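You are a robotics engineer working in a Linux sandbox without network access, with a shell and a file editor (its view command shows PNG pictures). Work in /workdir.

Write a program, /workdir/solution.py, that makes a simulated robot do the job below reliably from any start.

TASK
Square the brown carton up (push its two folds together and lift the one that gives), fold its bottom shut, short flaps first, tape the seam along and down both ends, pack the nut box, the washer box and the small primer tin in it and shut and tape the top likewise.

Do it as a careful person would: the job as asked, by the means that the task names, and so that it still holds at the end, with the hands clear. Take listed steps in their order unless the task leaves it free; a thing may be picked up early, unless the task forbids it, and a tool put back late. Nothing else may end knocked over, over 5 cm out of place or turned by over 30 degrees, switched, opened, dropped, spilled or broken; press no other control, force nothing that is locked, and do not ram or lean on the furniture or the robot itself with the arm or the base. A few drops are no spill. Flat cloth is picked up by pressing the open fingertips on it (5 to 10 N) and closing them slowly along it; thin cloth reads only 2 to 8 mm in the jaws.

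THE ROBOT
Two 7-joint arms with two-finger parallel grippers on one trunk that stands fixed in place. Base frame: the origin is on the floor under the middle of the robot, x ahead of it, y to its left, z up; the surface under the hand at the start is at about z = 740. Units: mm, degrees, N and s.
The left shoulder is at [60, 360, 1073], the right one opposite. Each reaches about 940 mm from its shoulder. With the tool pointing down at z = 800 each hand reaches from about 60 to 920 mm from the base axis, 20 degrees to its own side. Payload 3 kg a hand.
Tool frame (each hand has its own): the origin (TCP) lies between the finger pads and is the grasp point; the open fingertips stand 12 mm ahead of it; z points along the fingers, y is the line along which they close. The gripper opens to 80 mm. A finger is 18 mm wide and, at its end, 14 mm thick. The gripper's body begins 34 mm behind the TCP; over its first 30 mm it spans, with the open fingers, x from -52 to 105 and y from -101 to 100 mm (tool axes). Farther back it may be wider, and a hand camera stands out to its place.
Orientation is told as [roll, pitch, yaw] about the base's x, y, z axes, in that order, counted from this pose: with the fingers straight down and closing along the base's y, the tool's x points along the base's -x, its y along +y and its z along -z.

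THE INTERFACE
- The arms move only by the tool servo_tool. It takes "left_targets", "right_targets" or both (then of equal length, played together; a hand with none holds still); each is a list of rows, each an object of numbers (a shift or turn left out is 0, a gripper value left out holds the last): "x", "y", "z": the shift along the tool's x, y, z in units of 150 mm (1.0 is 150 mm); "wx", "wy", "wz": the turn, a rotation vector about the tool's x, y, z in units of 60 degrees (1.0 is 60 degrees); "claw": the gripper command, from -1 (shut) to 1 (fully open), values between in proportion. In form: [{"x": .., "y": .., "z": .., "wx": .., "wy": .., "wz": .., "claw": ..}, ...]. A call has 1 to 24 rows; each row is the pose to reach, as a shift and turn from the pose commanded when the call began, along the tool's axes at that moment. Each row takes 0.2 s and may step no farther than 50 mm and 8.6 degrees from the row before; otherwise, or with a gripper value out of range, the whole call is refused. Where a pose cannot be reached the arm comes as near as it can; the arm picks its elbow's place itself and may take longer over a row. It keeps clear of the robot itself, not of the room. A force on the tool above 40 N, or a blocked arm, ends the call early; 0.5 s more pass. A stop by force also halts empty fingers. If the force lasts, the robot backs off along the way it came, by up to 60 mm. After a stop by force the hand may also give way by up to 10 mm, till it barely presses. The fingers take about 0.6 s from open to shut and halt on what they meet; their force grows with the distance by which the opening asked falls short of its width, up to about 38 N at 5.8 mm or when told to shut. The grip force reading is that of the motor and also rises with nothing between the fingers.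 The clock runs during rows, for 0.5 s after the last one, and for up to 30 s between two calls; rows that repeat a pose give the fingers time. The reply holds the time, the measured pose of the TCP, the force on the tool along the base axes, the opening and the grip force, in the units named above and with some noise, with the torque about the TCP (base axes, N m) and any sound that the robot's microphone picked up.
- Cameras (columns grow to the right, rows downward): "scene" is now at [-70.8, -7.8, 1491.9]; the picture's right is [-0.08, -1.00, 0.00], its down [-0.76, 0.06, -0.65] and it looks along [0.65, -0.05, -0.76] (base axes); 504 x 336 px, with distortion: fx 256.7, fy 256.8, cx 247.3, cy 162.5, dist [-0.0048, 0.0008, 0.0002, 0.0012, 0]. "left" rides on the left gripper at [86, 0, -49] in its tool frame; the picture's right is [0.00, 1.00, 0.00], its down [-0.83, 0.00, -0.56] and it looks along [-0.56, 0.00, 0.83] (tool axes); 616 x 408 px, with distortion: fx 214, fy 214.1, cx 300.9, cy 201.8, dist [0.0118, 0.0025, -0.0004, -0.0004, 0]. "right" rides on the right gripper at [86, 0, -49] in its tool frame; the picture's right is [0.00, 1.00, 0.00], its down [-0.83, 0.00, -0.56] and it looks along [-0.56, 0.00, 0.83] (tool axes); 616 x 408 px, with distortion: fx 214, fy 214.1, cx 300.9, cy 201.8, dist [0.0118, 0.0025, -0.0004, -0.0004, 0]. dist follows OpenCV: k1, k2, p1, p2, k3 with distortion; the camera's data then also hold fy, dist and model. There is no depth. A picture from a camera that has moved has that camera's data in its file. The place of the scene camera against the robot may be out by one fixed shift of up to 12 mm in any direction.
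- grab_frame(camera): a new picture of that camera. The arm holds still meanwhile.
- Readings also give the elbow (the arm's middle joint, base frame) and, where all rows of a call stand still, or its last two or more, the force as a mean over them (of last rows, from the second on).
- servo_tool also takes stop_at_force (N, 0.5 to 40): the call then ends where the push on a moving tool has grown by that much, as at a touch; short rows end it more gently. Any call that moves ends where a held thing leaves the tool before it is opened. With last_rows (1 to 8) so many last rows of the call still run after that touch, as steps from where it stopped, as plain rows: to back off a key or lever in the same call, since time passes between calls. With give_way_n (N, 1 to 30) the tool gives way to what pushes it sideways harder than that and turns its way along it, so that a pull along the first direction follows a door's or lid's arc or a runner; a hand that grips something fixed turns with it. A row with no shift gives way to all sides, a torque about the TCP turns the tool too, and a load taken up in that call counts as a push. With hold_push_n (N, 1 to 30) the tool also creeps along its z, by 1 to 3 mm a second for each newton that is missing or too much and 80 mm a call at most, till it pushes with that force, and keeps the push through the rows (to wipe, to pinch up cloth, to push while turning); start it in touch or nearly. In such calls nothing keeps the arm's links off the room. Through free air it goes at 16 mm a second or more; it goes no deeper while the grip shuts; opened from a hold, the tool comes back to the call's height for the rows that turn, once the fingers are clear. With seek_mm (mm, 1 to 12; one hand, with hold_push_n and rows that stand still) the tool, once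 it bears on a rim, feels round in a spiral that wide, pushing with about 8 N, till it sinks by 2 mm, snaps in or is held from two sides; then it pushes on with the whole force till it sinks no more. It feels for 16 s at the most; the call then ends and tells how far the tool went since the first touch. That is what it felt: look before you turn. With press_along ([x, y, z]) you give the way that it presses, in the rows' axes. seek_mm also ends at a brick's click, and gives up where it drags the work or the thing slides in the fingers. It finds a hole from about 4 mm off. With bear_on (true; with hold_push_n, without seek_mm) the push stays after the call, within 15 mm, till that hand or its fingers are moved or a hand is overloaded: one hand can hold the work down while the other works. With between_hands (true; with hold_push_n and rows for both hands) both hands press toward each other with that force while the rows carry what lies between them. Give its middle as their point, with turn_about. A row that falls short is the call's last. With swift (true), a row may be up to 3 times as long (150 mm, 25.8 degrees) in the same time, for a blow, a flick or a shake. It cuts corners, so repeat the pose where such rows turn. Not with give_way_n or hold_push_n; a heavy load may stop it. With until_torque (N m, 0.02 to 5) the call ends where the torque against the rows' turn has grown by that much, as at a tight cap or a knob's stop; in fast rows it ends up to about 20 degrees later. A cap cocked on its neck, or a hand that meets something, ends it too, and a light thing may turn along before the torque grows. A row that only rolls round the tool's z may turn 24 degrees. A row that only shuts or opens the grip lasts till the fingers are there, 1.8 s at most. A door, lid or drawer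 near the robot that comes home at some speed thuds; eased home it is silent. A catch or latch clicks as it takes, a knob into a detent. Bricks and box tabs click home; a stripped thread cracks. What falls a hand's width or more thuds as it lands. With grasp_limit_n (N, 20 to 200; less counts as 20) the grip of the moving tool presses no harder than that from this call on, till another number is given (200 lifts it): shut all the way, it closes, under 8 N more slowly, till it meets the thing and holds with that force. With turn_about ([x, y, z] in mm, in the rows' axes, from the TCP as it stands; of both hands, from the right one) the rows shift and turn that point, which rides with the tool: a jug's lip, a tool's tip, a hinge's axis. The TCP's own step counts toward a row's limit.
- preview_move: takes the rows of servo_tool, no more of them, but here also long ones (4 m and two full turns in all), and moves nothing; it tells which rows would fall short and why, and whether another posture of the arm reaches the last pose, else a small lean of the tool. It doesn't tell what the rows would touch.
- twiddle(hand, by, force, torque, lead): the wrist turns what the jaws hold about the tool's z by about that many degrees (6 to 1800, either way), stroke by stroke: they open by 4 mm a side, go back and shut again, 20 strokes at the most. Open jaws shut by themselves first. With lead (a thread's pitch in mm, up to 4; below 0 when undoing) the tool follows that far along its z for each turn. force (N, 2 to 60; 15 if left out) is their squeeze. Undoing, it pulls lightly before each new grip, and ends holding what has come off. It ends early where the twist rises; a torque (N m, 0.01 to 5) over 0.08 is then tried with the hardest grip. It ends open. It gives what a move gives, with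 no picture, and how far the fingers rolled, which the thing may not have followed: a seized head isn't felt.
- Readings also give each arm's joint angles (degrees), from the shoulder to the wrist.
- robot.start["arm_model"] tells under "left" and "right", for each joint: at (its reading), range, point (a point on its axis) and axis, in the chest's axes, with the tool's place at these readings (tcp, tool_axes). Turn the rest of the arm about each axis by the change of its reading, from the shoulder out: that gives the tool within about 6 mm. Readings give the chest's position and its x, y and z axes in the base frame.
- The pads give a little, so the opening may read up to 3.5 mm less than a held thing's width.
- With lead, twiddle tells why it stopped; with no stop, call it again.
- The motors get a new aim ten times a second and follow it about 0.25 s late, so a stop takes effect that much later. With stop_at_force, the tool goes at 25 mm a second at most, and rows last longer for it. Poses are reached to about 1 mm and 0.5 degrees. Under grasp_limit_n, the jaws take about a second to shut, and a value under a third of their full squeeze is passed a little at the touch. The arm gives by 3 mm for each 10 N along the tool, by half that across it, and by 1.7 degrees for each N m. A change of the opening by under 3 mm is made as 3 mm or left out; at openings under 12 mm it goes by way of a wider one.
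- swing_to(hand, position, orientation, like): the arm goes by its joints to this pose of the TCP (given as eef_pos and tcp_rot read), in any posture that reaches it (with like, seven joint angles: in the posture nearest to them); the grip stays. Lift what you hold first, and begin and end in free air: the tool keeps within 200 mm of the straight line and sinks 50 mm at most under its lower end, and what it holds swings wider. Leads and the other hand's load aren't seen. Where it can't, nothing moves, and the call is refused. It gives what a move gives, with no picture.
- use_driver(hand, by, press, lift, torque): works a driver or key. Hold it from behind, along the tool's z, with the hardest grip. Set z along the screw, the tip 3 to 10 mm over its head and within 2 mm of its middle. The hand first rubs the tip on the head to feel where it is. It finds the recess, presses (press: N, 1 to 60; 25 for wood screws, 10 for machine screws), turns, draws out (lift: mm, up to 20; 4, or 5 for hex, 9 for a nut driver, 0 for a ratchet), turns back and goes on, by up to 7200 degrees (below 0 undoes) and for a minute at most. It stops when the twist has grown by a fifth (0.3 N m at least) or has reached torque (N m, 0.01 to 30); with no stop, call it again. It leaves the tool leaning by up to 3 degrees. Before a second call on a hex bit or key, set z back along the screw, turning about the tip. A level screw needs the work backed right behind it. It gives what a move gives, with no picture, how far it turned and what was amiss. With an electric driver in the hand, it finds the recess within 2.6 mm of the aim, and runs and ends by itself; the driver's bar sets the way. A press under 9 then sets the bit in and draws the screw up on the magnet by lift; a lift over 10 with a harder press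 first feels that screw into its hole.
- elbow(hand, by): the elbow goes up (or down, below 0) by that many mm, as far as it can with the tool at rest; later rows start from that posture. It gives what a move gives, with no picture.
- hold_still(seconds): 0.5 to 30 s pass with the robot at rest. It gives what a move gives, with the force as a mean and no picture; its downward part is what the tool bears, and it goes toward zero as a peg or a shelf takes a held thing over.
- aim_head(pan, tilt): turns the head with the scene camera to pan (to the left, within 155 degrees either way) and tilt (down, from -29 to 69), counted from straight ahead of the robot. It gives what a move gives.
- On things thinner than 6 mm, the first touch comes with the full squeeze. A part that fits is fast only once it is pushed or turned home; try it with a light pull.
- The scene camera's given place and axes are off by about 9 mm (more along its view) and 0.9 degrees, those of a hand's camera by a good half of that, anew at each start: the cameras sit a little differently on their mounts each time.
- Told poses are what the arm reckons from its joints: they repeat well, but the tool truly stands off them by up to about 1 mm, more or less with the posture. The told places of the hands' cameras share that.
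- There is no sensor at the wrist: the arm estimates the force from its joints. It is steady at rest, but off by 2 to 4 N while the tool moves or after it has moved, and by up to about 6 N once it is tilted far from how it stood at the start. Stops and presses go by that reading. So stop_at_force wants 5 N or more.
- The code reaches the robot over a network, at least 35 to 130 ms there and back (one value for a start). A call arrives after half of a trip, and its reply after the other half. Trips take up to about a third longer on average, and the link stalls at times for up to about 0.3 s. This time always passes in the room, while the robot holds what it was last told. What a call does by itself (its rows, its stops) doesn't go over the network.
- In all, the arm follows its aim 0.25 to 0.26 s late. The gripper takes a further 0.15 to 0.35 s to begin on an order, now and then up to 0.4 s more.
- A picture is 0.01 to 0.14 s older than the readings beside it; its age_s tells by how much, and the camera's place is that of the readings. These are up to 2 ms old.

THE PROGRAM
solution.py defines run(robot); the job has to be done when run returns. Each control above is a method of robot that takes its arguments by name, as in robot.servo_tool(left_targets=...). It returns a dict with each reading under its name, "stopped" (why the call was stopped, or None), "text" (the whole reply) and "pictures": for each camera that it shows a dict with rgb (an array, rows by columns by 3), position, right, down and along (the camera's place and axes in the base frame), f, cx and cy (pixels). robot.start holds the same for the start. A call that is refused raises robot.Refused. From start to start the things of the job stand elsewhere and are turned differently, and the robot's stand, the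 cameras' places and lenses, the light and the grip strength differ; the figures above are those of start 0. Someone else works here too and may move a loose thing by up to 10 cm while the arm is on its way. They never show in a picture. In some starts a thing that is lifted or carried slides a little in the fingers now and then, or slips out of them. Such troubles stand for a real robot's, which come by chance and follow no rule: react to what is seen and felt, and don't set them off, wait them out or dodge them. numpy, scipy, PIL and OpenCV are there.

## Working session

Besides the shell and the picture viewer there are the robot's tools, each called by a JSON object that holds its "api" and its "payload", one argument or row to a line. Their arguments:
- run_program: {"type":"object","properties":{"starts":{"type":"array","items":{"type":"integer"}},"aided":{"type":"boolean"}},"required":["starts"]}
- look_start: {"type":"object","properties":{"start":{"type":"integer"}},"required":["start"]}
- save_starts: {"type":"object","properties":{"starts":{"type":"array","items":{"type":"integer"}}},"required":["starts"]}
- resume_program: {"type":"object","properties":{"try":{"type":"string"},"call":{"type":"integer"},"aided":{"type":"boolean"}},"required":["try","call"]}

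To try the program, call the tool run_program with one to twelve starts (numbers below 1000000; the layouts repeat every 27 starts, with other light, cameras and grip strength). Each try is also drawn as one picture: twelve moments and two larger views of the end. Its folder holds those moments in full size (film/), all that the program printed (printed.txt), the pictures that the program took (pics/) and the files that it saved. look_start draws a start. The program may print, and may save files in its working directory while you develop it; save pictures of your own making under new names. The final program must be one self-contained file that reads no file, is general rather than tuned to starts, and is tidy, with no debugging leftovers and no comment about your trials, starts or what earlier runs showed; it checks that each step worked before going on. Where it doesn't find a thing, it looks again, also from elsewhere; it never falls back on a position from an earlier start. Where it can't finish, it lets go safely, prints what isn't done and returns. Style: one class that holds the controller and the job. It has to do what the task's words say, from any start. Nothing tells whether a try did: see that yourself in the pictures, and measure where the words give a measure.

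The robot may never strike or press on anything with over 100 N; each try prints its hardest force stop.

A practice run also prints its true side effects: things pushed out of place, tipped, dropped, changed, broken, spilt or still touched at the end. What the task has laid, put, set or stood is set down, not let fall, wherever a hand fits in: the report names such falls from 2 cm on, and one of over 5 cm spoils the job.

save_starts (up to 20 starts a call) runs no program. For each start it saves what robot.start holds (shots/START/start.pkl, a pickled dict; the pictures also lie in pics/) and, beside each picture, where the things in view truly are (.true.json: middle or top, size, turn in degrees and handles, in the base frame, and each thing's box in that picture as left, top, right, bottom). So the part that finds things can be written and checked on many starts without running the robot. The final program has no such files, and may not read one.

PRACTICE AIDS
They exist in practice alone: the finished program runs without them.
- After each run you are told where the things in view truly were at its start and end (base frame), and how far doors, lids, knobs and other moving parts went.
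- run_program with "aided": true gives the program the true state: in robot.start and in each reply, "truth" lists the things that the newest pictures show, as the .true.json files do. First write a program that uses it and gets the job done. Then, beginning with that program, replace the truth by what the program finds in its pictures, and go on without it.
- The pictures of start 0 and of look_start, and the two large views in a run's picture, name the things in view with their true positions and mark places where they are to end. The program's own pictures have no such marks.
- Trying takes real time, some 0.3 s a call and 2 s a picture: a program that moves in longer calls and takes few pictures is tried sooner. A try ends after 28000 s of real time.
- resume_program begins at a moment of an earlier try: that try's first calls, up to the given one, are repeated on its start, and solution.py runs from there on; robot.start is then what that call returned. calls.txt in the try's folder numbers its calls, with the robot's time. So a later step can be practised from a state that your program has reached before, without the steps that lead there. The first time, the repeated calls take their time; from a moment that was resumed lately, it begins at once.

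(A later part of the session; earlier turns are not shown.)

```bash
cd /workdir && cat src/*.py | diff - solution.py && echo same && wc solution.py && ls runs | tail -5
```

```text
same
 1433  8981 74961 solution.py
081_start52
081_start53
081_start56
081_start58
081_start72
```

```bash
cd /workdir && cat src/a_head.py src/b_motion.py
```

```text
"""Erect a flat carton, tape its bottom, pack three things in it, shut and tape its top.

Lengths are in mm and angles in degrees. A pose is (position, axes) in the base frame.
The carton's axes are u (along its long walls), d (across them, level) and Z (up).
"""
from functools import cache
from itertools import combinations, product

import cv2
import numpy as np
from scipy.ndimage import gaussian_filter1d
from scipy.optimize import least_squares
from scipy.spatial.transform import Rotation

X, Y, Z = np.eye(3)
SIDES = {"left": 1, "right": -1}
DOWN = np.diag([-1.0, 1.0, -1.0])
TABLE, HOVER = 740.0, 70 * Z

# The robot: fingertip, wrist, usable span from shoulder to wrist, and the hand as boxes.
TIP, WRIST_BACK, WRIST_ASIDE, SPAN = 12.4, 207.0, 88.0, (170.0, 706.0)
HAND_BOXES = [((-22, -102, -118), (22, 102, -35)), ((-52, -22, -80), (-20, 22, -44)),
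              ((20, -22, -72), (105, 22, -45)), ((-50, -50, -260), (50, 50, -118))]

# The carton: inner half sizes, board, flap, and the hinges' distance from the walls' middle.
HALF_LONG, HALF_WIDE, BOARD, FLAP = 120.0, 85.0, 3.3, 86.5
LONG_HINGE, SHORT_HINGE = 50.5, 47.0
END, LID = HALF_LONG + BOARD, LONG_HINGE + BOARD / 2
MIDDLE = {"lying": HALF_WIDE + BOARD, "bottom up": 136.5, "upright": LID}
RACK, SHORT_FLAPS, FRONT, BACK = 3, [5, 7], 4, 6
FLAT, OPEN, CREASED, SHUT = 2.0, (0, 0, 0, 0), (46, 87, 35, 87), (90, 90, 90, 90)

# The loose things: sizes, and places on the gun counted from the middle of its underside.
NUTS, WASHERS, TIN, GUN = "nut box", "washer box", "small primer tin", "tape gun"
GOODS = {NUTS: "blue", WASHERS: "yellow", TIN: "green"}
SIZES = {NUTS: (85, 52, 38), WASHERS: (75, 48, 32), TIN: (54, 54, 40), GUN: (307, 125, 58)}
TIN_RINGS = [(40.5, 27), (40.5, 22.5), (39, 19), (0, 25.5)]
GUN_BOXES = [((-153, -29, 0), (-16, -7, 50)), ((-16, -50, 0), (91, 63, 58)),
             ((91, -63, 0), (154, 0, 58))]
GUN_GRIP, ROLLER = np.array([-30.5, -18.0, 29.0]), np.array([141.5, -50.5, 29.0])
HANDLE, ROLLER_RADIUS, TAB, DROOP = 22.0, 12.0, 57.0, 20.0
LEAFLET, LANE_EDGE = (430, 270), 85.0

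# The part of the room that is mapped from above: its corner, cell size and cell counts.
MAP_CORNER, CELL, MAP_SHAPE = np.array([200.0, -950.0]), 2.0, (475, 725)
MAP_GRID = (np.indices(MAP_SHAPE).reshape(2, -1).T * CELL + MAP_CORNER) @ np.eye(2, 3) + TABLE * Z

# Colours as log(red / green) and log(green / blue), counted from the colour of the table.
COLOURS = {"brown": (0, 0), "grey": (-0.14, -0.19), "blue": (-0.48, -0.58), "green": (-0.45, 0.06),
           "yellow": (0.02, 0.66), "red": (0.7, -0.14), "orange": (0.2, 0.42)}
LAYERS = [*COLOURS, "dark", "plain"]

# Pixels beside a stroke in which its edge is sought, and the least scores that count as found.
OFFSETS = np.linspace(-50, 50, 201)
MATCH, FAINT, CLEAR, SURE = 0.4, 0.08, 0.1, 0.15

# Where the left and the right hand stop to look over the table: y, and the camera's heading.
SURVEY = [((330, 90), (-660, 270)), ((110, 90), (-400, 270)),
          ((20, 235), (-300, 100)), ((200, 250), (-500, 90))]

# How things look from above: the height and yaws to search, and rectangles for each layer.
PATTERNS = {
    "flat carton": (11, range(-176, 0, 3), [
        ("dark", [((50, 55), (50, 130))]), ("dark", [((50, -130), (50, -55))]),
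        ("dark", [((115, 5), (225, 28))]),
        ("plain", [((-110, -125), (35, 125)), ((65, -125), (280, -30)), ((65, 40), (280, 125))])]),
    "leaflet": (0, range(-30, 31, 2), [
        ("grey", [((2, -208), (24, 208))]),
        ("brown", [((-24, -208), (-2, 208)), ((-4, -250), (10, -220)), ((-4, 220), (10, 250))])]),
    NUTS: (38, range(0, 180, 10), [
        ("grey", [((-30, -17), (30, 17))]),
        ("blue", [((38, -22), (38, 22)), ((-38, 23), (38, 23))]),
        ("blue", [((-38, -22), (-38, 22)), ((-38, -23), (38, -23))])]),
    WASHERS: (32, range(0, 180, 10), [
        ("grey", [((-26, -15), (26, 15))]),
        ("yellow", [((34, -20), (34, 20)), ((-34, 21), (34, 21))]),
        ("yellow", [((-34, -20), (-34, 20)), ((-34, -21), (34, -21))])]),
    TIN: (40, [0], [
        ("green", [((-13, -13), (13, 13))]),
        ("grey", [((24, -8), (24, 8)), ((-24, -8), (-24, 8)),
                  ((-8, 24), (8, 24)), ((-8, -24), (8, -24))])]),
    GUN: (52, range(-180, 180, 4), [
        ("red", [((14, -15), (62, 33))]), ("red", [((-148, -26), (-28, -10))]),
        ("orange", [((83, -6), (83, 24)), ((-8, -6), (-8, 24)),
                    ((23, 55), (53, 55)), ((23, -37), (53, -37))])]),
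}


def unit(v):
    return v / np.linalg.norm(v, axis=-1, keepdims=True)


def cos(angle):
    return np.cos(np.radians(angle))


def sin(angle):
    return np.sin(np.radians(angle))


def rot(axis, angle):
    return Rotation.from_rotvec(axis * angle, degrees=True).as_matrix()


def frame(z, x):
    """Tool axes with the fingers along z and the camera on the side of x."""
    x = unit(x - z * (x @ z))
    return np.column_stack([x, np.cross(z, x), z])


def placed(pose, points):
    return pose[0] + np.asarray(points, float) @ pose[1].T


def box_points(boxes, pitch=15.0):
    """Points that fill boxes given by their two far corners."""
    grids = [np.meshgrid(*[np.linspace(a, b, 2 + int(abs(b - a) / pitch)) for a, b in zip(*box)])
             for box in boxes]
    return np.vstack([np.stack(grid, -1).reshape(-1, len(grid)) for grid in grids])


@cache
def box_edges(box, pitch):
    """Short strokes, as pairs of points, along the edges of a box."""
    strokes = []
    for axis, (low, high) in enumerate(zip(*box)):
        stations = [set(ends) for ends in zip(*box)]
        stations[axis] = np.linspace(low, high, 2 + int((high - low) / pitch))[1:-1]
        strokes += [(point, point + np.eye(3)[axis]) for point in product(*stations)]
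    return np.array(strokes)


def ring(centre, radius):
    """Short strokes along a level circle."""
    angles = np.arange(0, 360, 10)[:, None] + np.array([0, 1])
    return centre + radius * np.stack([cos(angles), sin(angles), 0 * angles], -1)


def standing(x, y, yaw):
    """The pose of a thing that stands on the table."""
    return np.array([x, y, TABLE]), rot(Z, yaw)


def cells(points):
    """Rows and columns of the map under these points."""
    index = np.rint((points[..., :2] - MAP_CORNER) / CELL).astype(int)
    return tuple(np.moveaxis(np.clip(index, 0, np.array(MAP_SHAPE) - 1), -1, 0))


def mean_over(layer, rectangles, yaw):
    """For each cell of the map, the layer's mean over rectangles laid round it at this yaw."""
    steps = np.rint(box_points(rectangles, CELL) @ rot(Z, -yaw)[:2, :2] / CELL).astype(int)
    reach = np.abs(steps).max()
    kernel = np.zeros((2 * reach + 1,) * 2, np.float32)
    np.add.at(kernel, tuple(steps.T + reach), 1 / len(steps))
    return cv2.filter2D(layer, -1, kernel, borderType=cv2.BORDER_CONSTANT)


class CartonPacker:
    """Moves the arms, finds things in the pictures and does the job step by step."""

    def __init__(self, robot):
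        self.robot = robot
        self.readings = robot.start
        self.arms = robot.start["arm_model"]
        self.chest = np.array(robot.start["chest position"], float)
        self.aim = {hand: self.pose(hand) for hand in SIDES}
        self.heard = ""
        self.mounts = {hand: np.zeros(6) for hand in SIDES}
        self.table_colour = {}
        self.views = []
        self.random = np.random.default_rng(0)
        self.backdrop = np.full(MAP_SHAPE, TABLE, np.float32)
        self.table_edge = None
        self.on_table = None
        self.things = {}    # name: pose of each thing that lies loose on the table
        self.held = {}      # hand: (name, pose in the tool's axes)
        self.unseen = {}    # name: hand that it has left, till it has been seen again
        self.stance = "lying"
        self.carton = None  # x, y, yaw, corner angle, then front, right, back and left flap
        self.gun_home = None  # where the gun lay, for as long as it is away from there

    # ------------------------------------------------------------------ arms

    def pose(self, hand):
        turn = Rotation.from_euler("xyz", self.readings[hand + "_tcp_rot"], degrees=True)
        return np.array(self.readings[hand + "_eef_pos"], float), turn.as_matrix() @ DOWN

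    def force(self, hand):
        return np.array(self.readings[hand + "_contact_force"], float)

    def joints(self, hand):
        return np.array(self.readings[hand + "_joint angles"], float)

    def row(self, hand, pose, opening):
        origin, axes = self.aim[hand]
        turn = Rotation.from_matrix(axes.T @ pose[1]).as_rotvec(degrees=True)
        values = [*((pose[0] - origin) @ axes / 150), *(turn / 60)]
        if opening is not None:
            values.append(opening / 40 - 1)
        return dict(zip(("x", "y", "z", "wx", "wy", "wz", "claw"), map(float, values)))

    def move(self, ways, step=40.0, opening=None, **options):
        """Lead the hands together through their lists of poses, by at most `step` a row.

        A load is led more gently, since a jerk would turn it in the fingers.
        """
        fine = {hand: [self.aim[hand]] for hand in ways}
        step, swing = (min(step, 16), 4.5) if self.held.keys() & ways.keys() else (step, 8.4)
        for goals in zip(*ways.values()):
            legs = [(way, way[-1], goal[0] - way[-1][0],
                     Rotation.from_matrix(way[-1][1].T @ goal[1]).as_rotvec(degrees=True))
                    for way, goal in zip(fine.values(), goals)]
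            count = 1 + int(max(max(np.linalg.norm(shift) / step, np.linalg.norm(turn) / swing)
                                for _, _, shift, turn in legs))
            for way, (origin, axes), shift, turn in legs:
                way += [(origin + k * shift, axes @ rot(turn, k))
                        for k in np.arange(1, count + 1) / count]
        self.heard = ""
        for first in range(1, max(map(len, fine.values())), 20):
            part = {hand: way[first:first + 20] for hand, way in fine.items()}
            rows = {hand + "_targets": [self.row(hand, pose, opening) for pose in way]
                    for hand, way in part.items()}
            self.readings = self.robot.servo_tool(**rows, **options)
            self.review({hand: way[-1] for hand, way in part.items()}, "stop_at_force" in options)
            if self.readings["stopped"]:
                break

    def review(self, goals, touch_expected):
        """Note sounds, lost loads and the hands' new aims; raise if the call went wrong."""
        text, stopped = self.readings["text"], self.readings["stopped"]
        self.heard += "".join(line for line in text.splitlines() if line.startswith("heard"))
        lost = [self.part_with(hand) for hand in list(self.held)
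                if self.readings[hand + "_opening"] < 12
                or (hand in goals and "left the tool" in (stopped or ""))]
        missed = False
        for hand, goal in goals.items():
            place, axes = self.pose(hand)
            miss = np.linalg.norm(place - goal[0]) + 100 * np.abs(axes - goal[1]).max()
            short = f"{hand} hand out of reach" in text
            self.aim[hand] = (place, axes) if stopped or (short and miss > 3) else goal
            missed |= short and miss > 15
        if lost:
            raise RuntimeError(f"the {lost[0]} slipped out of the fingers")
        if missed or (stopped and not touch_expected):
            raise RuntimeError(stopped or "a pose was out of reach")

    def part_with(self, hand):
        """Note that the hand's load is loose again, somewhere under it; give its name."""
        name, (origin, _) = self.held.pop(hand)
        self.things[name] = standing(*placed(self.pose(hand), origin)[:2], 0)
        self.unseen[name] = hand
        return name

    def shift(self, hand, by, **options):
        place, tool = self.aim[hand]
        self.move({hand: [(self.within_reach(hand, place + by, tool), tool)]}, **options)

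    def grip(self, hand, opening, squeeze=200):
        self.move({hand: [self.aim[hand]] * 2}, opening=opening, grasp_limit_n=squeeze)
        return self.readings[hand + "_opening"]

    def forward(self, hand, joints):
        """The tool's pose and the joints' points and axes at these joint angles."""
        arm, turn, shift, points, axes = self.arms[hand], np.eye(3), self.chest, [], []
        for axis, point, angle in zip(arm["axis"], arm["point"], np.radians(joints - arm["at"])):
            points.append(turn @ point + shift)
            axes.append(turn @ axis)
            turn = turn @ cv2.Rodrigues(np.array(axis) * angle)[0]
            shift = points[-1] - turn @ point
        tool = turn @ np.transpose(arm["tool_axes"])
        return turn @ arm["tcp"] + shift, tool, np.array(points), np.array(axes)

    def posture(self, hand, pose):
        """Joint angles for a pose, with the elbow up and the joints far from their ends."""
        arm, found = self.arms[hand], []
        low, high = np.transpose(arm["range"])
        wrist, sense = pose[0] - WRIST_BACK * pose[1][:, 2] - arm["point"][0], arm["axis"][0][2]
        for forearm in (0, 110, -110):
            bearing = sense * np.degrees(np.arctan2(wrist[1], wrist[0]))
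            joints = np.array([bearing, 20, 0, 110, forearm, 70, -45])
            tool = self.forward(hand, joints)[1]
            x = Rotation.align_vectors(tool[:, 2], pose[1][:, 2])[0].apply(pose[1][:, 0]) @ tool
            joints[6] += sense * np.degrees(np.arctan2(x[1], x[0]))
            for count in range(60):
                place, tool, points, axes = self.forward(hand, joints)
                miss = np.r_[(pose[0] - place) / 300, cv2.Rodrigues(pose[1] @ tool.T)[0].ravel()]
                slope = np.vstack([np.cross(axes, place - points).T / 300, axes.T])
                inverse = slope.T @ np.linalg.inv(slope @ slope.T + 1e-3 * np.eye(6))
                used = (2 * joints - low - high) / (high - low)
                ease = -0.25 * (used ** 5 + 0.25 * np.eye(7)[2] * used) * (count < 50)
                change = inverse @ (miss - slope @ ease) + ease
                change /= max(1.0, 4 * np.abs(change).max())
                joints = np.clip(joints + np.degrees(change), low, high)
            found.append((100 * np.linalg.norm(miss) + np.sum(used ** 6) + 0.75 * used[2] ** 2,
                          joints))
        return min(found, key=lambda pair: pair[0])[1]

    def span(self, hand, place, fingers):
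        """Distance from shoulder to wrist with the TCP at `place` and the fingers that way."""
        arm = place - WRIST_BACK * fingers - self.chest - self.arms[hand]["point"][0]
        across = np.linalg.norm(np.cross(arm, fingers), axis=-1)
        return np.hypot(arm @ fingers, across - WRIST_ASIDE)

    def bulk(self, name):
        """Boxes that enclose a thing, in its own axes."""
        length, width, height = SIZES[name]
        whole = (-length / 2, -width / 2, 0), (length / 2, width / 2, height)
        return GUN_BOXES if name == GUN else [whole]

    @staticmethod
    def hand_boxes(opening):
        half = opening / 2
        finger = np.array([((-9, half, -10), (9, half + 14, TIP)),
                           ((-10, half, -35), (10, half + 32, -14))])
        return [*HAND_BOXES, *finger, *(finger * (1, -1, 1))]

    def relief(self, margin, without=None):
        """A map of the heights of all that stands on the table, grown sideways by `margin`."""
        solids = [placed(pose, box_points([box], 999)) for name, pose in self.things.items()
                  if name != without for box in self.bulk(name)]
        if self.carton is not None and without != "carton":
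            solids.append(self.carton_shape(self.carton)[0][:, 0])
        heights = self.backdrop
        for corners in solids:
            outline = cv2.convexHull(np.int32(np.column_stack(cells(corners)[::-1])))
            block = cv2.fillConvexPoly(np.zeros_like(heights), outline, corners[:, 2].max())
            heights = np.maximum(heights, block)
        size = 1 + 2 * round(margin / CELL)
        return cv2.dilate(heights, cv2.getStructuringElement(cv2.MORPH_ELLIPSE, (size, size)))

    def travel(self, goals, opening=None):
        """Take hands to poses over whatever is in the way, turning them as the joints allow."""
        heights, plans, count = self.relief(40), {}, 2
        for hand, goal in goals.items():
            if abs(self.joints(hand)[2]) > 70 and hand not in self.held:
                self.unwind(hand)
            now = self.joints(hand)
            plans[hand] = now, self.posture(hand, goal) - now
            tools = Rotation.from_matrix([self.forward(hand, now + k * plans[hand][1])[1]
                                          for k in np.linspace(0, 1, 9)])
            turn = 8 * np.degrees((tools[:-1].inv() * tools[1:]).magnitude()).max()
            distance = np.linalg.norm(goal[0] - self.aim[hand][0])
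            count = max(count, 2 + int(max(turn / 8, distance / 40)))
        ways = {}
        for hand, (now, change) in plans.items():
            body, share = box_points(self.hand_boxes(80)), np.linspace(0, 1, count)
            if hand in self.held:
                name, in_hand = self.held[hand]
                load = placed(in_hand, box_points(self.bulk(name)))
                body = np.vstack([body, load, load @ rot(Y, -DROOP)])
            (start, first), (end, last) = self.aim[hand], goals[hand]
            tools = [first, *[self.forward(hand, now + k * change)[1] for k in share[1:-1]], last]
            ways[hand] = [self.cleared(hand, start + k * (end - start), tool, body, heights)
                          for k, tool in zip(share, tools)] + [goals[hand]]
        self.move(ways, 49, opening)
        for hand in goals:
            if np.linalg.norm(self.pose(hand)[0] - self.aim[hand][0]) > 1.5:
                self.aim[hand] = self.pose(hand)[0], self.aim[hand][1]

    def unwind(self, hand):
        """Swing back a shoulder that has turned round, as it may under an upright upper arm."""
        self.shift(hand, 50 * Z)
        self.readings = self.robot.swing_to(
            hand=hand, position=self.readings[hand + "_eef_pos"],
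            orientation=self.readings[hand + "_tcp_rot"],
            like=self.posture(hand, self.aim[hand]).tolist())
        self.aim[hand] = self.pose(hand)

    def within_reach(self, hand, place, tool):
        """The place, drawn toward the shoulder if the arm is too short for it."""
        inward = unit((self.chest + self.arms[hand]["point"][0] - place) * (1, 1, 0))
        for _ in range(4):
            place = place + inward * max(0.0, self.span(hand, place, tool[:, 2]) - SPAN[1])
        return place

    def cleared(self, hand, place, tool, body, heights):
        """The pose raised till the hand clears the relief, and drawn in till it is in reach."""
        tool = frame(unit(tool[:, 2]), tool[:, 0])
        for _ in range(2):
            points = placed((place, tool), body)
            lift = max(0.0, np.max(heights[cells(points)] + 22 - points[:, 2]))
            place = self.within_reach(hand, place + lift * Z, tool)
        return place, tool

    def best_spot(self, region, yaws, rests, needs, poses, without="carton"):
        """The x, y, yaw in a region with the most room and reach to spare for some work.

        In the axes of the spot: `rests` are points that have to be over the table, `needs`
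        rectangles that have to be free, and `poses` (hand, pose) pairs to be reached.
        """
        free = (self.relief(0, without) < TABLE + 1) & self.on_table.any(0)
        room = CELL * (cv2.distanceTransform(np.uint8(free), cv2.DIST_L2, 5)
                       - cv2.distanceTransform(np.uint8(~free), cv2.DIST_L2, 5))
        spots = box_points([region], 6) @ np.eye(2, 3)
        needs, found = box_points(needs, 20) @ np.eye(2, 3), []
        off_middle = np.linalg.norm(spots - spots.mean(0), axis=1)
        for yaw in yaws:
            turn = rot(Z, yaw)
            spare = [room[cells(spots[:, None] + needs @ turn.T)].min(1),
                     50 - off_middle / 6 - abs(yaw - np.mean(yaws)) / 2,
                     spots[:, 0] + np.min(np.array(rests) @ turn[0, :2]) - self.table_edge]
            for hand, (place, tool) in poses:
                span = self.span(hand, spots + turn @ place, turn @ tool[:, 2])
                spare += [1.5 * (SPAN[1] - span) + 10, span - SPAN[0] + 20]
            risk = np.exp(-np.array(spare) / 12).sum(0)
            found.append((risk.min(), *spots[risk.argmin(), :2], yaw))
        return np.array(min(found)[1:])

    def park(self, *hands):
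        """Take hands high up to their own sides, out of the way."""
        self.travel({hand: (np.array([520, 400 * SIDES[hand] - 100, TABLE + 330]),
                            frame(-Z, SIDES[hand] * Y - X)) for hand in hands}, 80)
```

```bash
cd /workdir && cat src/c_vision.py
```

```text
    # ------------------------------------------------------------------ pictures

    def look(self, hand):
        """A new picture by a hand's camera, with the boxes of the hands that may block it."""
        view = dict(self.robot.grab_frame(camera=hand)["pictures"][hand], hand=hand)
        view["image"] = np.log(np.float32(view["rgb"]) + 12)
        view["hands"] = [(self.pose(side), box) for side in SIDES
                         for box in self.hand_boxes(self.readings[side + "_opening"])]
        return view

    def camera(self, view):
        mount = self.mounts[view["hand"]]
        axes = np.column_stack([view["right"], view["down"], view["along"]])
        return view["position"] + axes @ mount[:3], axes @ rot(mount[3:], 1)

    def project(self, view, points):
        origin, axes = self.camera(view)
        local = (points - origin) @ axes
        x, y = np.clip(local[:, :2] / np.maximum(local[:, 2:], 1), -3, 3).T
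        square, (k1, k2, p1, p2, _) = x * x + y * y, view["dist"]
        scale = 1 + square * (k1 + k2 * square) + 2 * (p1 * y + p2 * x)
        return np.column_stack([view["cx"] + view["f"] * (x * scale + p2 * square),
                                view["cy"] + view["fy"] * (y * scale + p1 * square)])

    def visible(self, view, points, solids=()):
        """Which points lie in the picture with no hand or other solid before them."""
        origin, pixels = self.camera(view)[0], self.project(view, points)
        seen = np.all((pixels > 3) & (pixels < np.array(view["image"].shape[1::-1]) - 4), axis=1)
        for group, margin in ((view["hands"], 4), (solids, -0.3)):
            for (place, axes), box in group:
                bounds = np.sort(box, axis=0) + [[-margin], [margin]] - (origin - place) @ axes
                near, far = bounds[:, :, None] / (axes.T @ (points[seen] - origin).T + 1e-9)
                enter, leave = np.minimum(near, far).max(0), np.maximum(near, far).min(0)
                seen[seen] = (enter < 0) | (enter > np.minimum(leave, 1))
        return seen

    def layers(self, view):
        """For each pixel: which colour it has, and whether it is near print or on a plain face."""
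        if "layers" in view:
            return view["layers"]
        colour = -np.diff(view["image"]) - self.table_colour[view["hand"]]
        nearest = np.linalg.norm(colour[:, :, None] - list(COLOURS.values()), axis=3).argmin(2)
        grey = cv2.GaussianBlur(view["image"].mean(2), None, 0.8)
        lines = cv2.morphologyEx(grey, cv2.MORPH_BLACKHAT, np.ones((9, 9)))
        dark = cv2.dilate(lines, np.ones((5, 5)))
        rough = cv2.blur(np.abs(grey - cv2.blur(grey, (9, 9))), (5, 5))
        view["layers"] = np.float32(np.dstack([
            np.eye(len(COLOURS))[nearest], np.clip(dark / 0.3, 0, 1) ** 2,
            (nearest == 0) * np.exp(-rough / np.median(rough))]))
        return view["layers"]

    def top_view(self, view, image, height):
        """An image of this view laid on the map at a height, and how steeply each cell is seen."""
        points = MAP_GRID + height * Z
        pixels = np.float32(self.project(view, points)).reshape(*MAP_SHAPE, 2)
        steepness = self.visible(view, points) * unit(self.camera(view)[0] - points)[:, 2]
        return cv2.remap(image, pixels, None, cv2.INTER_LINEAR), steepness.reshape(MAP_SHAPE)

    def mosaic(self, views, height):
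        """The layers on the map, each cell from the views that look down on it most steeply."""
        total, weights = 0, 1e-7
        for view in views:
            layers, steepness = self.top_view(view, self.layers(view), height)
            weight = np.float32(steepness[:, :, None] ** 12)
            total, weights = total + weight * layers, weights + weight
        return dict(zip(LAYERS, cv2.split(total / weights)))

    def find(self, name, views):
        """Where on the table a thing's pattern matches best: (match from 0 to 1, [x, y, yaw])."""
        height, yaws, pattern = PATTERNS[name]
        layers, found = self.mosaic(views, height), []
        for yaw in yaws:
            match = self.on_table
            for layer, rectangles in pattern:
                match = match * mean_over(layers[layer], rectangles, yaw)
            found.append((match.max(), *MAP_GRID[match.argmax(), :2], yaw))
        return max(found)[0] ** (1 / len(pattern)), np.array(max(found)[1:])

    def calibrate(self, views):
        """Find how the cameras truly sit, so that their views of the table's grain agree."""
        bare = self.on_table & (self.relief(12) < TABLE + 1)
        greys, masks, matches = [], [], []
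        for view in views:
            grey, steepness = self.top_view(view, view["image"].mean(2), 0)
            greys.append(np.uint8(np.clip(128 + 500 * (grey - cv2.blur(grey, (13, 13))), 0, 255)))
            masks.append(cv2.erode(np.uint8(bare & (steepness > 0.55)), np.ones((21, 21))))
        for pair in combinations(range(len(views)), 2):
            a, b = pair
            marks = cv2.goodFeaturesToTrack(greys[a], 200, 0.001, 14, mask=masks[a] & masks[b])
            if marks is None:
                continue
            found, kept, _ = cv2.calcOpticalFlowPyrLK(greys[a], greys[b], marks, None)
            back = cv2.calcOpticalFlowPyrLK(greys[b], greys[a], found, None)[0]
            good = (kept > 0) & (np.linalg.norm(back - marks, axis=2) < 0.3)
            rays = []
            for index, pixels in zip(pair, (marks[good], found[good])):
                origin, axes = self.camera(views[index])
                points = (MAP_CORNER + CELL * pixels[:, ::-1]) @ np.eye(2, 3) + TABLE * Z
                rays.append((views[index], (points - origin) @ axes))
            matches.append(rays)

        def on_table(view, rays):
            origin, axes = self.camera(view)
            rays = rays @ axes.T
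            return origin[:2] + rays[:, :2] * (TABLE - origin[2]) / rays[:, 2:]

        def misses(mounts):
            self.mounts = dict(zip(SIDES, mounts.reshape(2, 6)))
            return np.concatenate([on_table(*a) - on_table(*b) for a, b in matches]).ravel()

        mounts = np.zeros(12)
        for scale in (4, 1.5, 0.6):
            mounts = least_squares(misses, mounts, loss="cauchy", f_scale=scale).x
        self.expect(np.median(np.abs(misses(mounts))) < 1, "the pictures of the table disagree")

    # ------------------------------------------------------------------ shapes

    def carton_shape(self, carton):
        """The carton's edges as strokes, and its walls and flaps as (pose, box) pairs."""
        (origin, axes), slant = standing(*carton[:3]), HALF_WIDE * rot(Z, carton[RACK]) @ X
        if self.stance == "lying":
            axes = axes @ rot(X, 90)
            origin = origin + BOARD * Z + axes @ slant
        else:
            origin = origin + MIDDLE[self.stance] * Z
        plates = []
        for wall, middle in enumerate((-slant, HALF_LONG * X, slant, -HALF_LONG * X)):
            half, hinge = (HALF_WIDE, SHORT_HINGE) if wall % 2 else (HALF_LONG, LONG_HINGE)
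            place = origin + axes @ middle
            turn = axes @ rot(Z, 180 * (wall // 2) + carton[RACK] * (wall % 2))
            plates.append(((place, turn), ((-half, -BOARD, -hinge), (half, 0, hinge))))
            for end, angle in ((0, carton[FRONT + wall]), (180, 90 * (self.stance == "upright"))):
                facing = turn @ rot(Y, end)
                plates.append(((place + hinge * facing[:, 2], facing @ rot(X, -angle)),
                               ((3 - half, -BOARD, 0), (half - 3, 0, FLAP))))
        return np.vstack([placed(pose, box_edges(box, 12)) for pose, box in plates]), plates

    def thing_shape(self, name, pose):
        """A loose thing's edges as strokes, and the boxes that hide those at its back."""
        length, width, height = SIZES[name]
        if name == GUN:
            box = ((-153, -29, 17), (-13, -7, 41))
            strokes = [box_edges(box, 2.5), ring((37.5, 9, 53), 53.5), ring((37.5, 9, 53), 37.5),
                       ring(ROLLER + 26 * Z, ROLLER_RADIUS)]
        elif name == TIN:
            box = ((-21, -21, 0), (21, 21, height - 2))
            strokes = [ring(level * Z, radius) for level, radius in TIN_RINGS]
        else:
            box = ((0.5 - length / 2, 0.5 - width / 2, 0.5),
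                   (length / 2 - 0.5, width / 2 - 0.5, height - 0.5))
            label = (-0.4 * length, -0.375 * width, height), (0.4 * length, 0.375 * width, height)
            strokes = [box_edges(box, 4), box_edges(label, 4)]
        return placed(pose, np.vstack(strokes)), [(pose, box)]

    def edge_profiles(self, view, strokes):
        """How much the picture changes across each stroke, at each of OFFSETS beside it."""
        pixels = self.project(view, strokes[:, 0])
        along = unit(self.project(view, strokes[:, 1]) - pixels)
        across = along[:, ::-1] * (1, -1)
        line = pixels[:, None] + OFFSETS[:, None] * across[:, None]
        shades = np.mean([cv2.remap(view["image"], np.float32(line + k * along[:, None]), None,
                                    cv2.INTER_LINEAR, borderMode=cv2.BORDER_REPLICATE)
                          for k in (-3, -1.5, 0, 1.5, 3)], axis=0)
        slopes = np.gradient(shades, OFFSETS, axis=1)
        change = np.hypot(slopes.mean(2), 1.5 * np.linalg.norm(np.diff(slopes), axis=2))
        return change / (change + 0.06), pixels, across

    def fit(self, shape, guess, spread, views, rounds=3):
        """Vary a shape's parameters, by about `spread`, till its edges lie on those in the views.

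        Gives how clearly the pictures show an edge at each stroke, and the parameters.
        """
        spread = np.array(spread, float)
        for width in (1, 0.4, 0.15)[:rounds]:
            strokes, solids = shape(guess)
            varied = [shape(guess + step)[0][:, 0] for step in np.diag(spread / 100)]
            profiles, slopes = [], []
            for view in views:
                seen = self.visible(view, strokes[:, 0], solids)
                if seen.any():
                    profile, pixels, across = self.edge_profiles(view, strokes[seen])
                    profiles += list(profile)
                    moved = [self.project(view, points[seen]) - pixels for points in varied]
                    slopes += list(100 * np.sum(moved * across, 2).T)
            if len(profiles) < 30:
                return np.zeros(1), guess
            profiles, slopes = np.float32(profiles), np.array(slopes) / (OFFSETS[1] - OFFSETS[0])
            rows, middle = np.arange(len(profiles)), len(OFFSETS) // 2
            mean, scatter = np.zeros(len(guess)), width ** 2 * np.eye(len(guess))
            for _ in range(12):
                tries = self.random.multivariate_normal(mean, scatter, 500)
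                shifts = tries @ slopes.T
                blurred = gaussian_filter1d(profiles, max(1.0, 0.25 * shifts.std(0).mean()))
                columns = np.clip(np.rint(shifts).astype(int) + middle, 0, 2 * middle)
                score = blurred[rows, columns].mean(1) - 5e-4 * np.sum(tries ** 2, 1)
                best = tries[np.argsort(score)[-40:]]
                mean, scatter = best.mean(0), 0.25 * scatter + 0.75 * np.cov(best.T)
            guess = guess + mean * spread
        around = profiles[:, middle - 24:middle + 25].mean(1)
        return blurred[rows, columns[score.argmax()]] - around, guess

    # ------------------------------------------------------------------ finding and checking

    def survey(self):
        """Look over the whole table, each time from other places, and find all that is on it."""
        views, middle = [], np.array([560, 0, TABLE + 280])
        if self.on_table is not None:
            middle += self.random.uniform(-40, 40, 3)
        for stops in SURVEY:
            self.travel({hand: (middle + y * Y, frame(-Z, rot(Z, heading) @ X))
                         for hand, (y, heading) in zip(SIDES, stops)}, 80)
            views += [self.look(hand) for hand in SIDES]
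        self.map_table(views)
        for name in ("leaflet", "flat carton", *SIZES):
            match, spot = self.find(name, views)
            self.expect(match > MATCH, f"the {name} is not to be seen")
            if name == "leaflet":
                behind, aside, _ = ((MAP_GRID - standing(*spot)[0]) @ standing(*spot)[1]).T
                wedge = np.clip(2 * behind + 8, 0, LEAFLET[1]) * (np.abs(aside) < LEAFLET[0] / 2)
                self.backdrop = np.float32(TABLE + wedge).reshape(MAP_SHAPE)
                self.on_table &= self.backdrop == TABLE
            elif name == "flat carton":
                self.carton = np.r_[spot, FLAT, OPEN]
            else:
                self.things[name] = standing(*spot)
        self.calibrate(views)
        self.expect(self.measure_carton(views), "the carton does not show clearly")
        for name in SIZES:
            self.expect(self.measure(name, views), f"the {name} does not show clearly")

    def map_table(self, views):
        """Note the table's colour in each camera, and how far its top extends."""
        for hand in SIDES:
            tops = [self.top_view(view, view["image"], 0) for view in views if view["hand"] == hand]
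            ahead = cells(self.pose(hand)[0])[0]
            below = [image[ahead:][steepness[ahead:] > 0.75] for image, steepness in tops]
            self.table_colour[hand] = np.median(-np.diff(np.vstack(below)), 0)
        brown, middle = self.mosaic(views, 0)["brown"], MAP_SHAPE[1] // 2
        near = np.argmax(brown[:, middle - 250:middle + 250].mean(1) > 0.5)
        gaps = np.r_[0, np.flatnonzero(brown[near + 5:near + 150].mean(0) < 0.25), MAP_SHAPE[1]]
        self.table_edge = MAP_CORNER[0] + CELL * near
        self.on_table = np.zeros(MAP_SHAPE, bool)
        self.on_table[near:near + 340,
                      gaps[gaps < middle - 280].max():gaps[gaps > middle + 250].min()] = True

    def measure(self, name, views):
        """Find a loose thing in these views and note its pose; tell whether that worked."""
        match, spot = self.find(name, views)
        edges, spot = self.fit(lambda spot: self.thing_shape(name, standing(*spot)), spot,
                               (5, 5, 5 * (name != TIN)), views)
        if match < MATCH or edges.mean() < CLEAR:
            return False
        self.things[name] = standing(*spot)
        self.unseen.pop(name, None)
        return True

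    def locate(self, name, hand):
        """Find a loose thing from where the hand is, or else from places round about."""
        if self.measure(name, [self.look(hand)]):
            return
        side, here = SIDES[hand], self.things[name][0]
        for ahead, aside, heading in ((0, 0, 180), (0, 150, 90), (-60, -120, 90), (100, 100, 200)):
            place = np.array([here[0] + ahead, here[1] + side * aside, TABLE + 250])
            self.look_from({hand: (place, frame(-Z, rot(Z, side * heading) @ X))})
            if self.measure(name, self.views):
                return
        raise RuntimeError(f"the {name} is not to be found")

    def look_from(self, poses):
        """Take pictures from these poses, or from as near to them as the hands can safely go."""
        body, heights = box_points(self.hand_boxes(80)), self.relief(40)
        self.travel({hand: self.cleared(hand, *pose, body, heights)
                     for hand, pose in poses.items()}, 80)
        self.views = [self.look(hand) for hand in poses]

    def measure_carton(self, views):
        """Fit the carton's place, corner angle and flaps; tell whether they show clearly."""
        flat, flaps = self.carton[RACK] < 10, 10 * (self.stance != "lying")
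        spread = np.array([12, 12, 4, 1 if flat else 8, *[flaps] * 4])

        def merit(found):
            return np.sum(found[0] - CLEAR)

        def best_of(guesses, spread):
            return max((self.fit(self.carton_shape, guess, spread, views, 1) for guess in guesses),
                       key=merit)

        def refined(guess):
            found = self.fit(self.carton_shape, guess, spread, views)
            for flap in np.eye(8)[FRONT:] if flaps else ():
                angles = [np.where(flap, angle, found[1]) for angle in (5, 30, 55, 80)]
                other = best_of(angles, 10 * flap)
                if merit(other) > merit(found) + 8:
                    found = self.fit(self.carton_shape, other[1], spread / 3, views)
            return found

        edges, carton = found = refined(self.carton)
        if edges.mean() < SURE:
            guesses = [carton, *[self.carton + np.r_[x, y, np.zeros(6)]
                                 for x, y in product(range(-90, 91, 45), repeat=2)]]
            if flaps:
                guesses += [np.r_[self.carton[:FRONT], angles] for angles in (CREASED, SHUT)]
            else:
                guesses += [np.r_[self.carton[:3], rack, OPEN] for rack in range(20, 130, 20)]
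                guesses.append(np.r_[self.find("flat carton", views)[1], FLAT, OPEN])
            edges, carton = max(found, refined(best_of(guesses, 2 * spread)[1]), key=merit)
        if edges.mean() > CLEAR:
            self.carton = carton
        return edges.mean() > CLEAR

    def inspect(self):
        """Look at the carton from both sides, never twice from quite the same place."""
        points = self.carton_shape(self.carton)[0][:, 0]
        height = max(points[:, 2].max() + 150, TABLE + 220) + self.random.uniform(0, 25)
        over = np.r_[points[:, :2].mean(0), height]
        for place in (over, over + (-110, 0, 70)):
            self.look_from({hand: (place + 160 * side * Y, rot(X, -20 * side) @ frame(-Z, side * Y))
                            for hand, side in SIDES.items()})
            if self.measure_carton(self.views):
                return
        raise RuntimeError("the carton does not show clearly")

    def confirm_carton(self):
        """Make sure, from where the hands are, that the carton has not been moved meanwhile."""
        edges, carton = self.fit(self.carton_shape, self.carton, np.r_[4, 4, 1.5, np.zeros(5)],
                                 [self.look(hand) for hand in SIDES])
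        self.expect(edges.mean() > FAINT and self.stands_at(carton, (6, 6, 2.3)),
                    "the carton is not where it was seen")

    def check_hold(self, hand):
        """See whether the held thing has slid or turned between the fingers."""
        (name, (origin, axes)), (place, tool) = self.held[hand], self.pose(hand)

        def slid(slide):
            return rot(Y, slide[3]) @ origin + slide[:3], rot(Y, slide[3]) @ axes

        def shape(slide):
            return self.thing_shape(name, (place + tool @ slid(slide)[0], tool @ slid(slide)[1]))

        views = [self.look(hand)]
        edges, slide = max((self.fit(shape, np.array([0, 0, deeper, turn]), (4, 1, 3, 4), views)
                            for deeper, turn in product((0, 6), (0, -12, 12))),
                           key=lambda found: found[0].mean())
        self.expect(edges.mean() > SURE and slide[2] < 12 and abs(slide[3]) < 7,
                    f"the {name} has moved in the fingers")
        # The fingers centre what they hold, and a slide along the gun's handle hardly shows.
        slide *= (name != GUN, 0, 1, 1)
        if np.abs(slide).max() > 2.3:
            self.held[hand] = name, slid(slide)

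    def tape_contrasts(self):
        """How much redder or shinier the tape's track is than the card beside it, where in view."""
        (middle, u, d), walls = self.axes(), self.carton_shape(self.carton)[1][::3]
        track = [*product(range(-108, 109, 12), [LID + 1]),
                 *product((-END - 1, END + 1), LID - np.arange(14, 41, 8))]
        across, contrasts = np.outer([-14, -7, 7, 14, -42, -34, 34, 42], d), {}
        for view in self.views:
            image = cv2.blur(view["image"], (3, 3))
            for station in track:
                points = middle + station[0] * u + station[1] * Z + across
                if self.visible(view, points, walls).all():
                    columns, rows = np.rint(self.project(view, points)).astype(int).T
                    tape, card = image[rows, columns].reshape(2, -1, 3).mean(1)
                    red, green, _ = tape - card
                    contrast = red - green + max(green, 0) / 2
                    contrasts[station] = max(contrasts.get(station, 0), contrast)
        return list(contrasts.values())

    def seam_taped(self):
        """Whether the long flaps are shut, with tape all along them and down both end walls."""
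        if self.carton[[FRONT, BACK]].min() < 70:
            return False
        middle, u, d = self.axes()
        corners = {hand: side * unit(0.9 * d - u) for hand, side in SIDES.items()}
        self.look_from({hand: (middle + 215 * out + (LID + 100) * Z, frame(unit(-Z - out / 3), out))
                        for hand, out in corners.items()})
        self.expect(self.measure_carton(self.views), "the carton does not show clearly")
        contrasts = self.tape_contrasts()
        return len(contrasts) > 20 and min(contrasts) > 0.04

    def confirm_packed(self, name):
        """Tell whether the left hand sees a thing in the carton; if so, it is loose no more."""
        inside = box_points([((-115, -82, 45), (115, 82, 45))], 3)
        inside, view = placed(standing(*self.carton[:3]), inside), self.look("left")
        inside = inside[self.visible(view, inside, self.carton_shape(self.carton)[1])]
        columns, rows = np.rint(self.project(view, inside)).astype(int).T
        if self.layers(view)[rows, columns, LAYERS.index(GOODS[name])].sum() < 25:
            return False
        del self.things[name], self.unseen[name]
        return True
```

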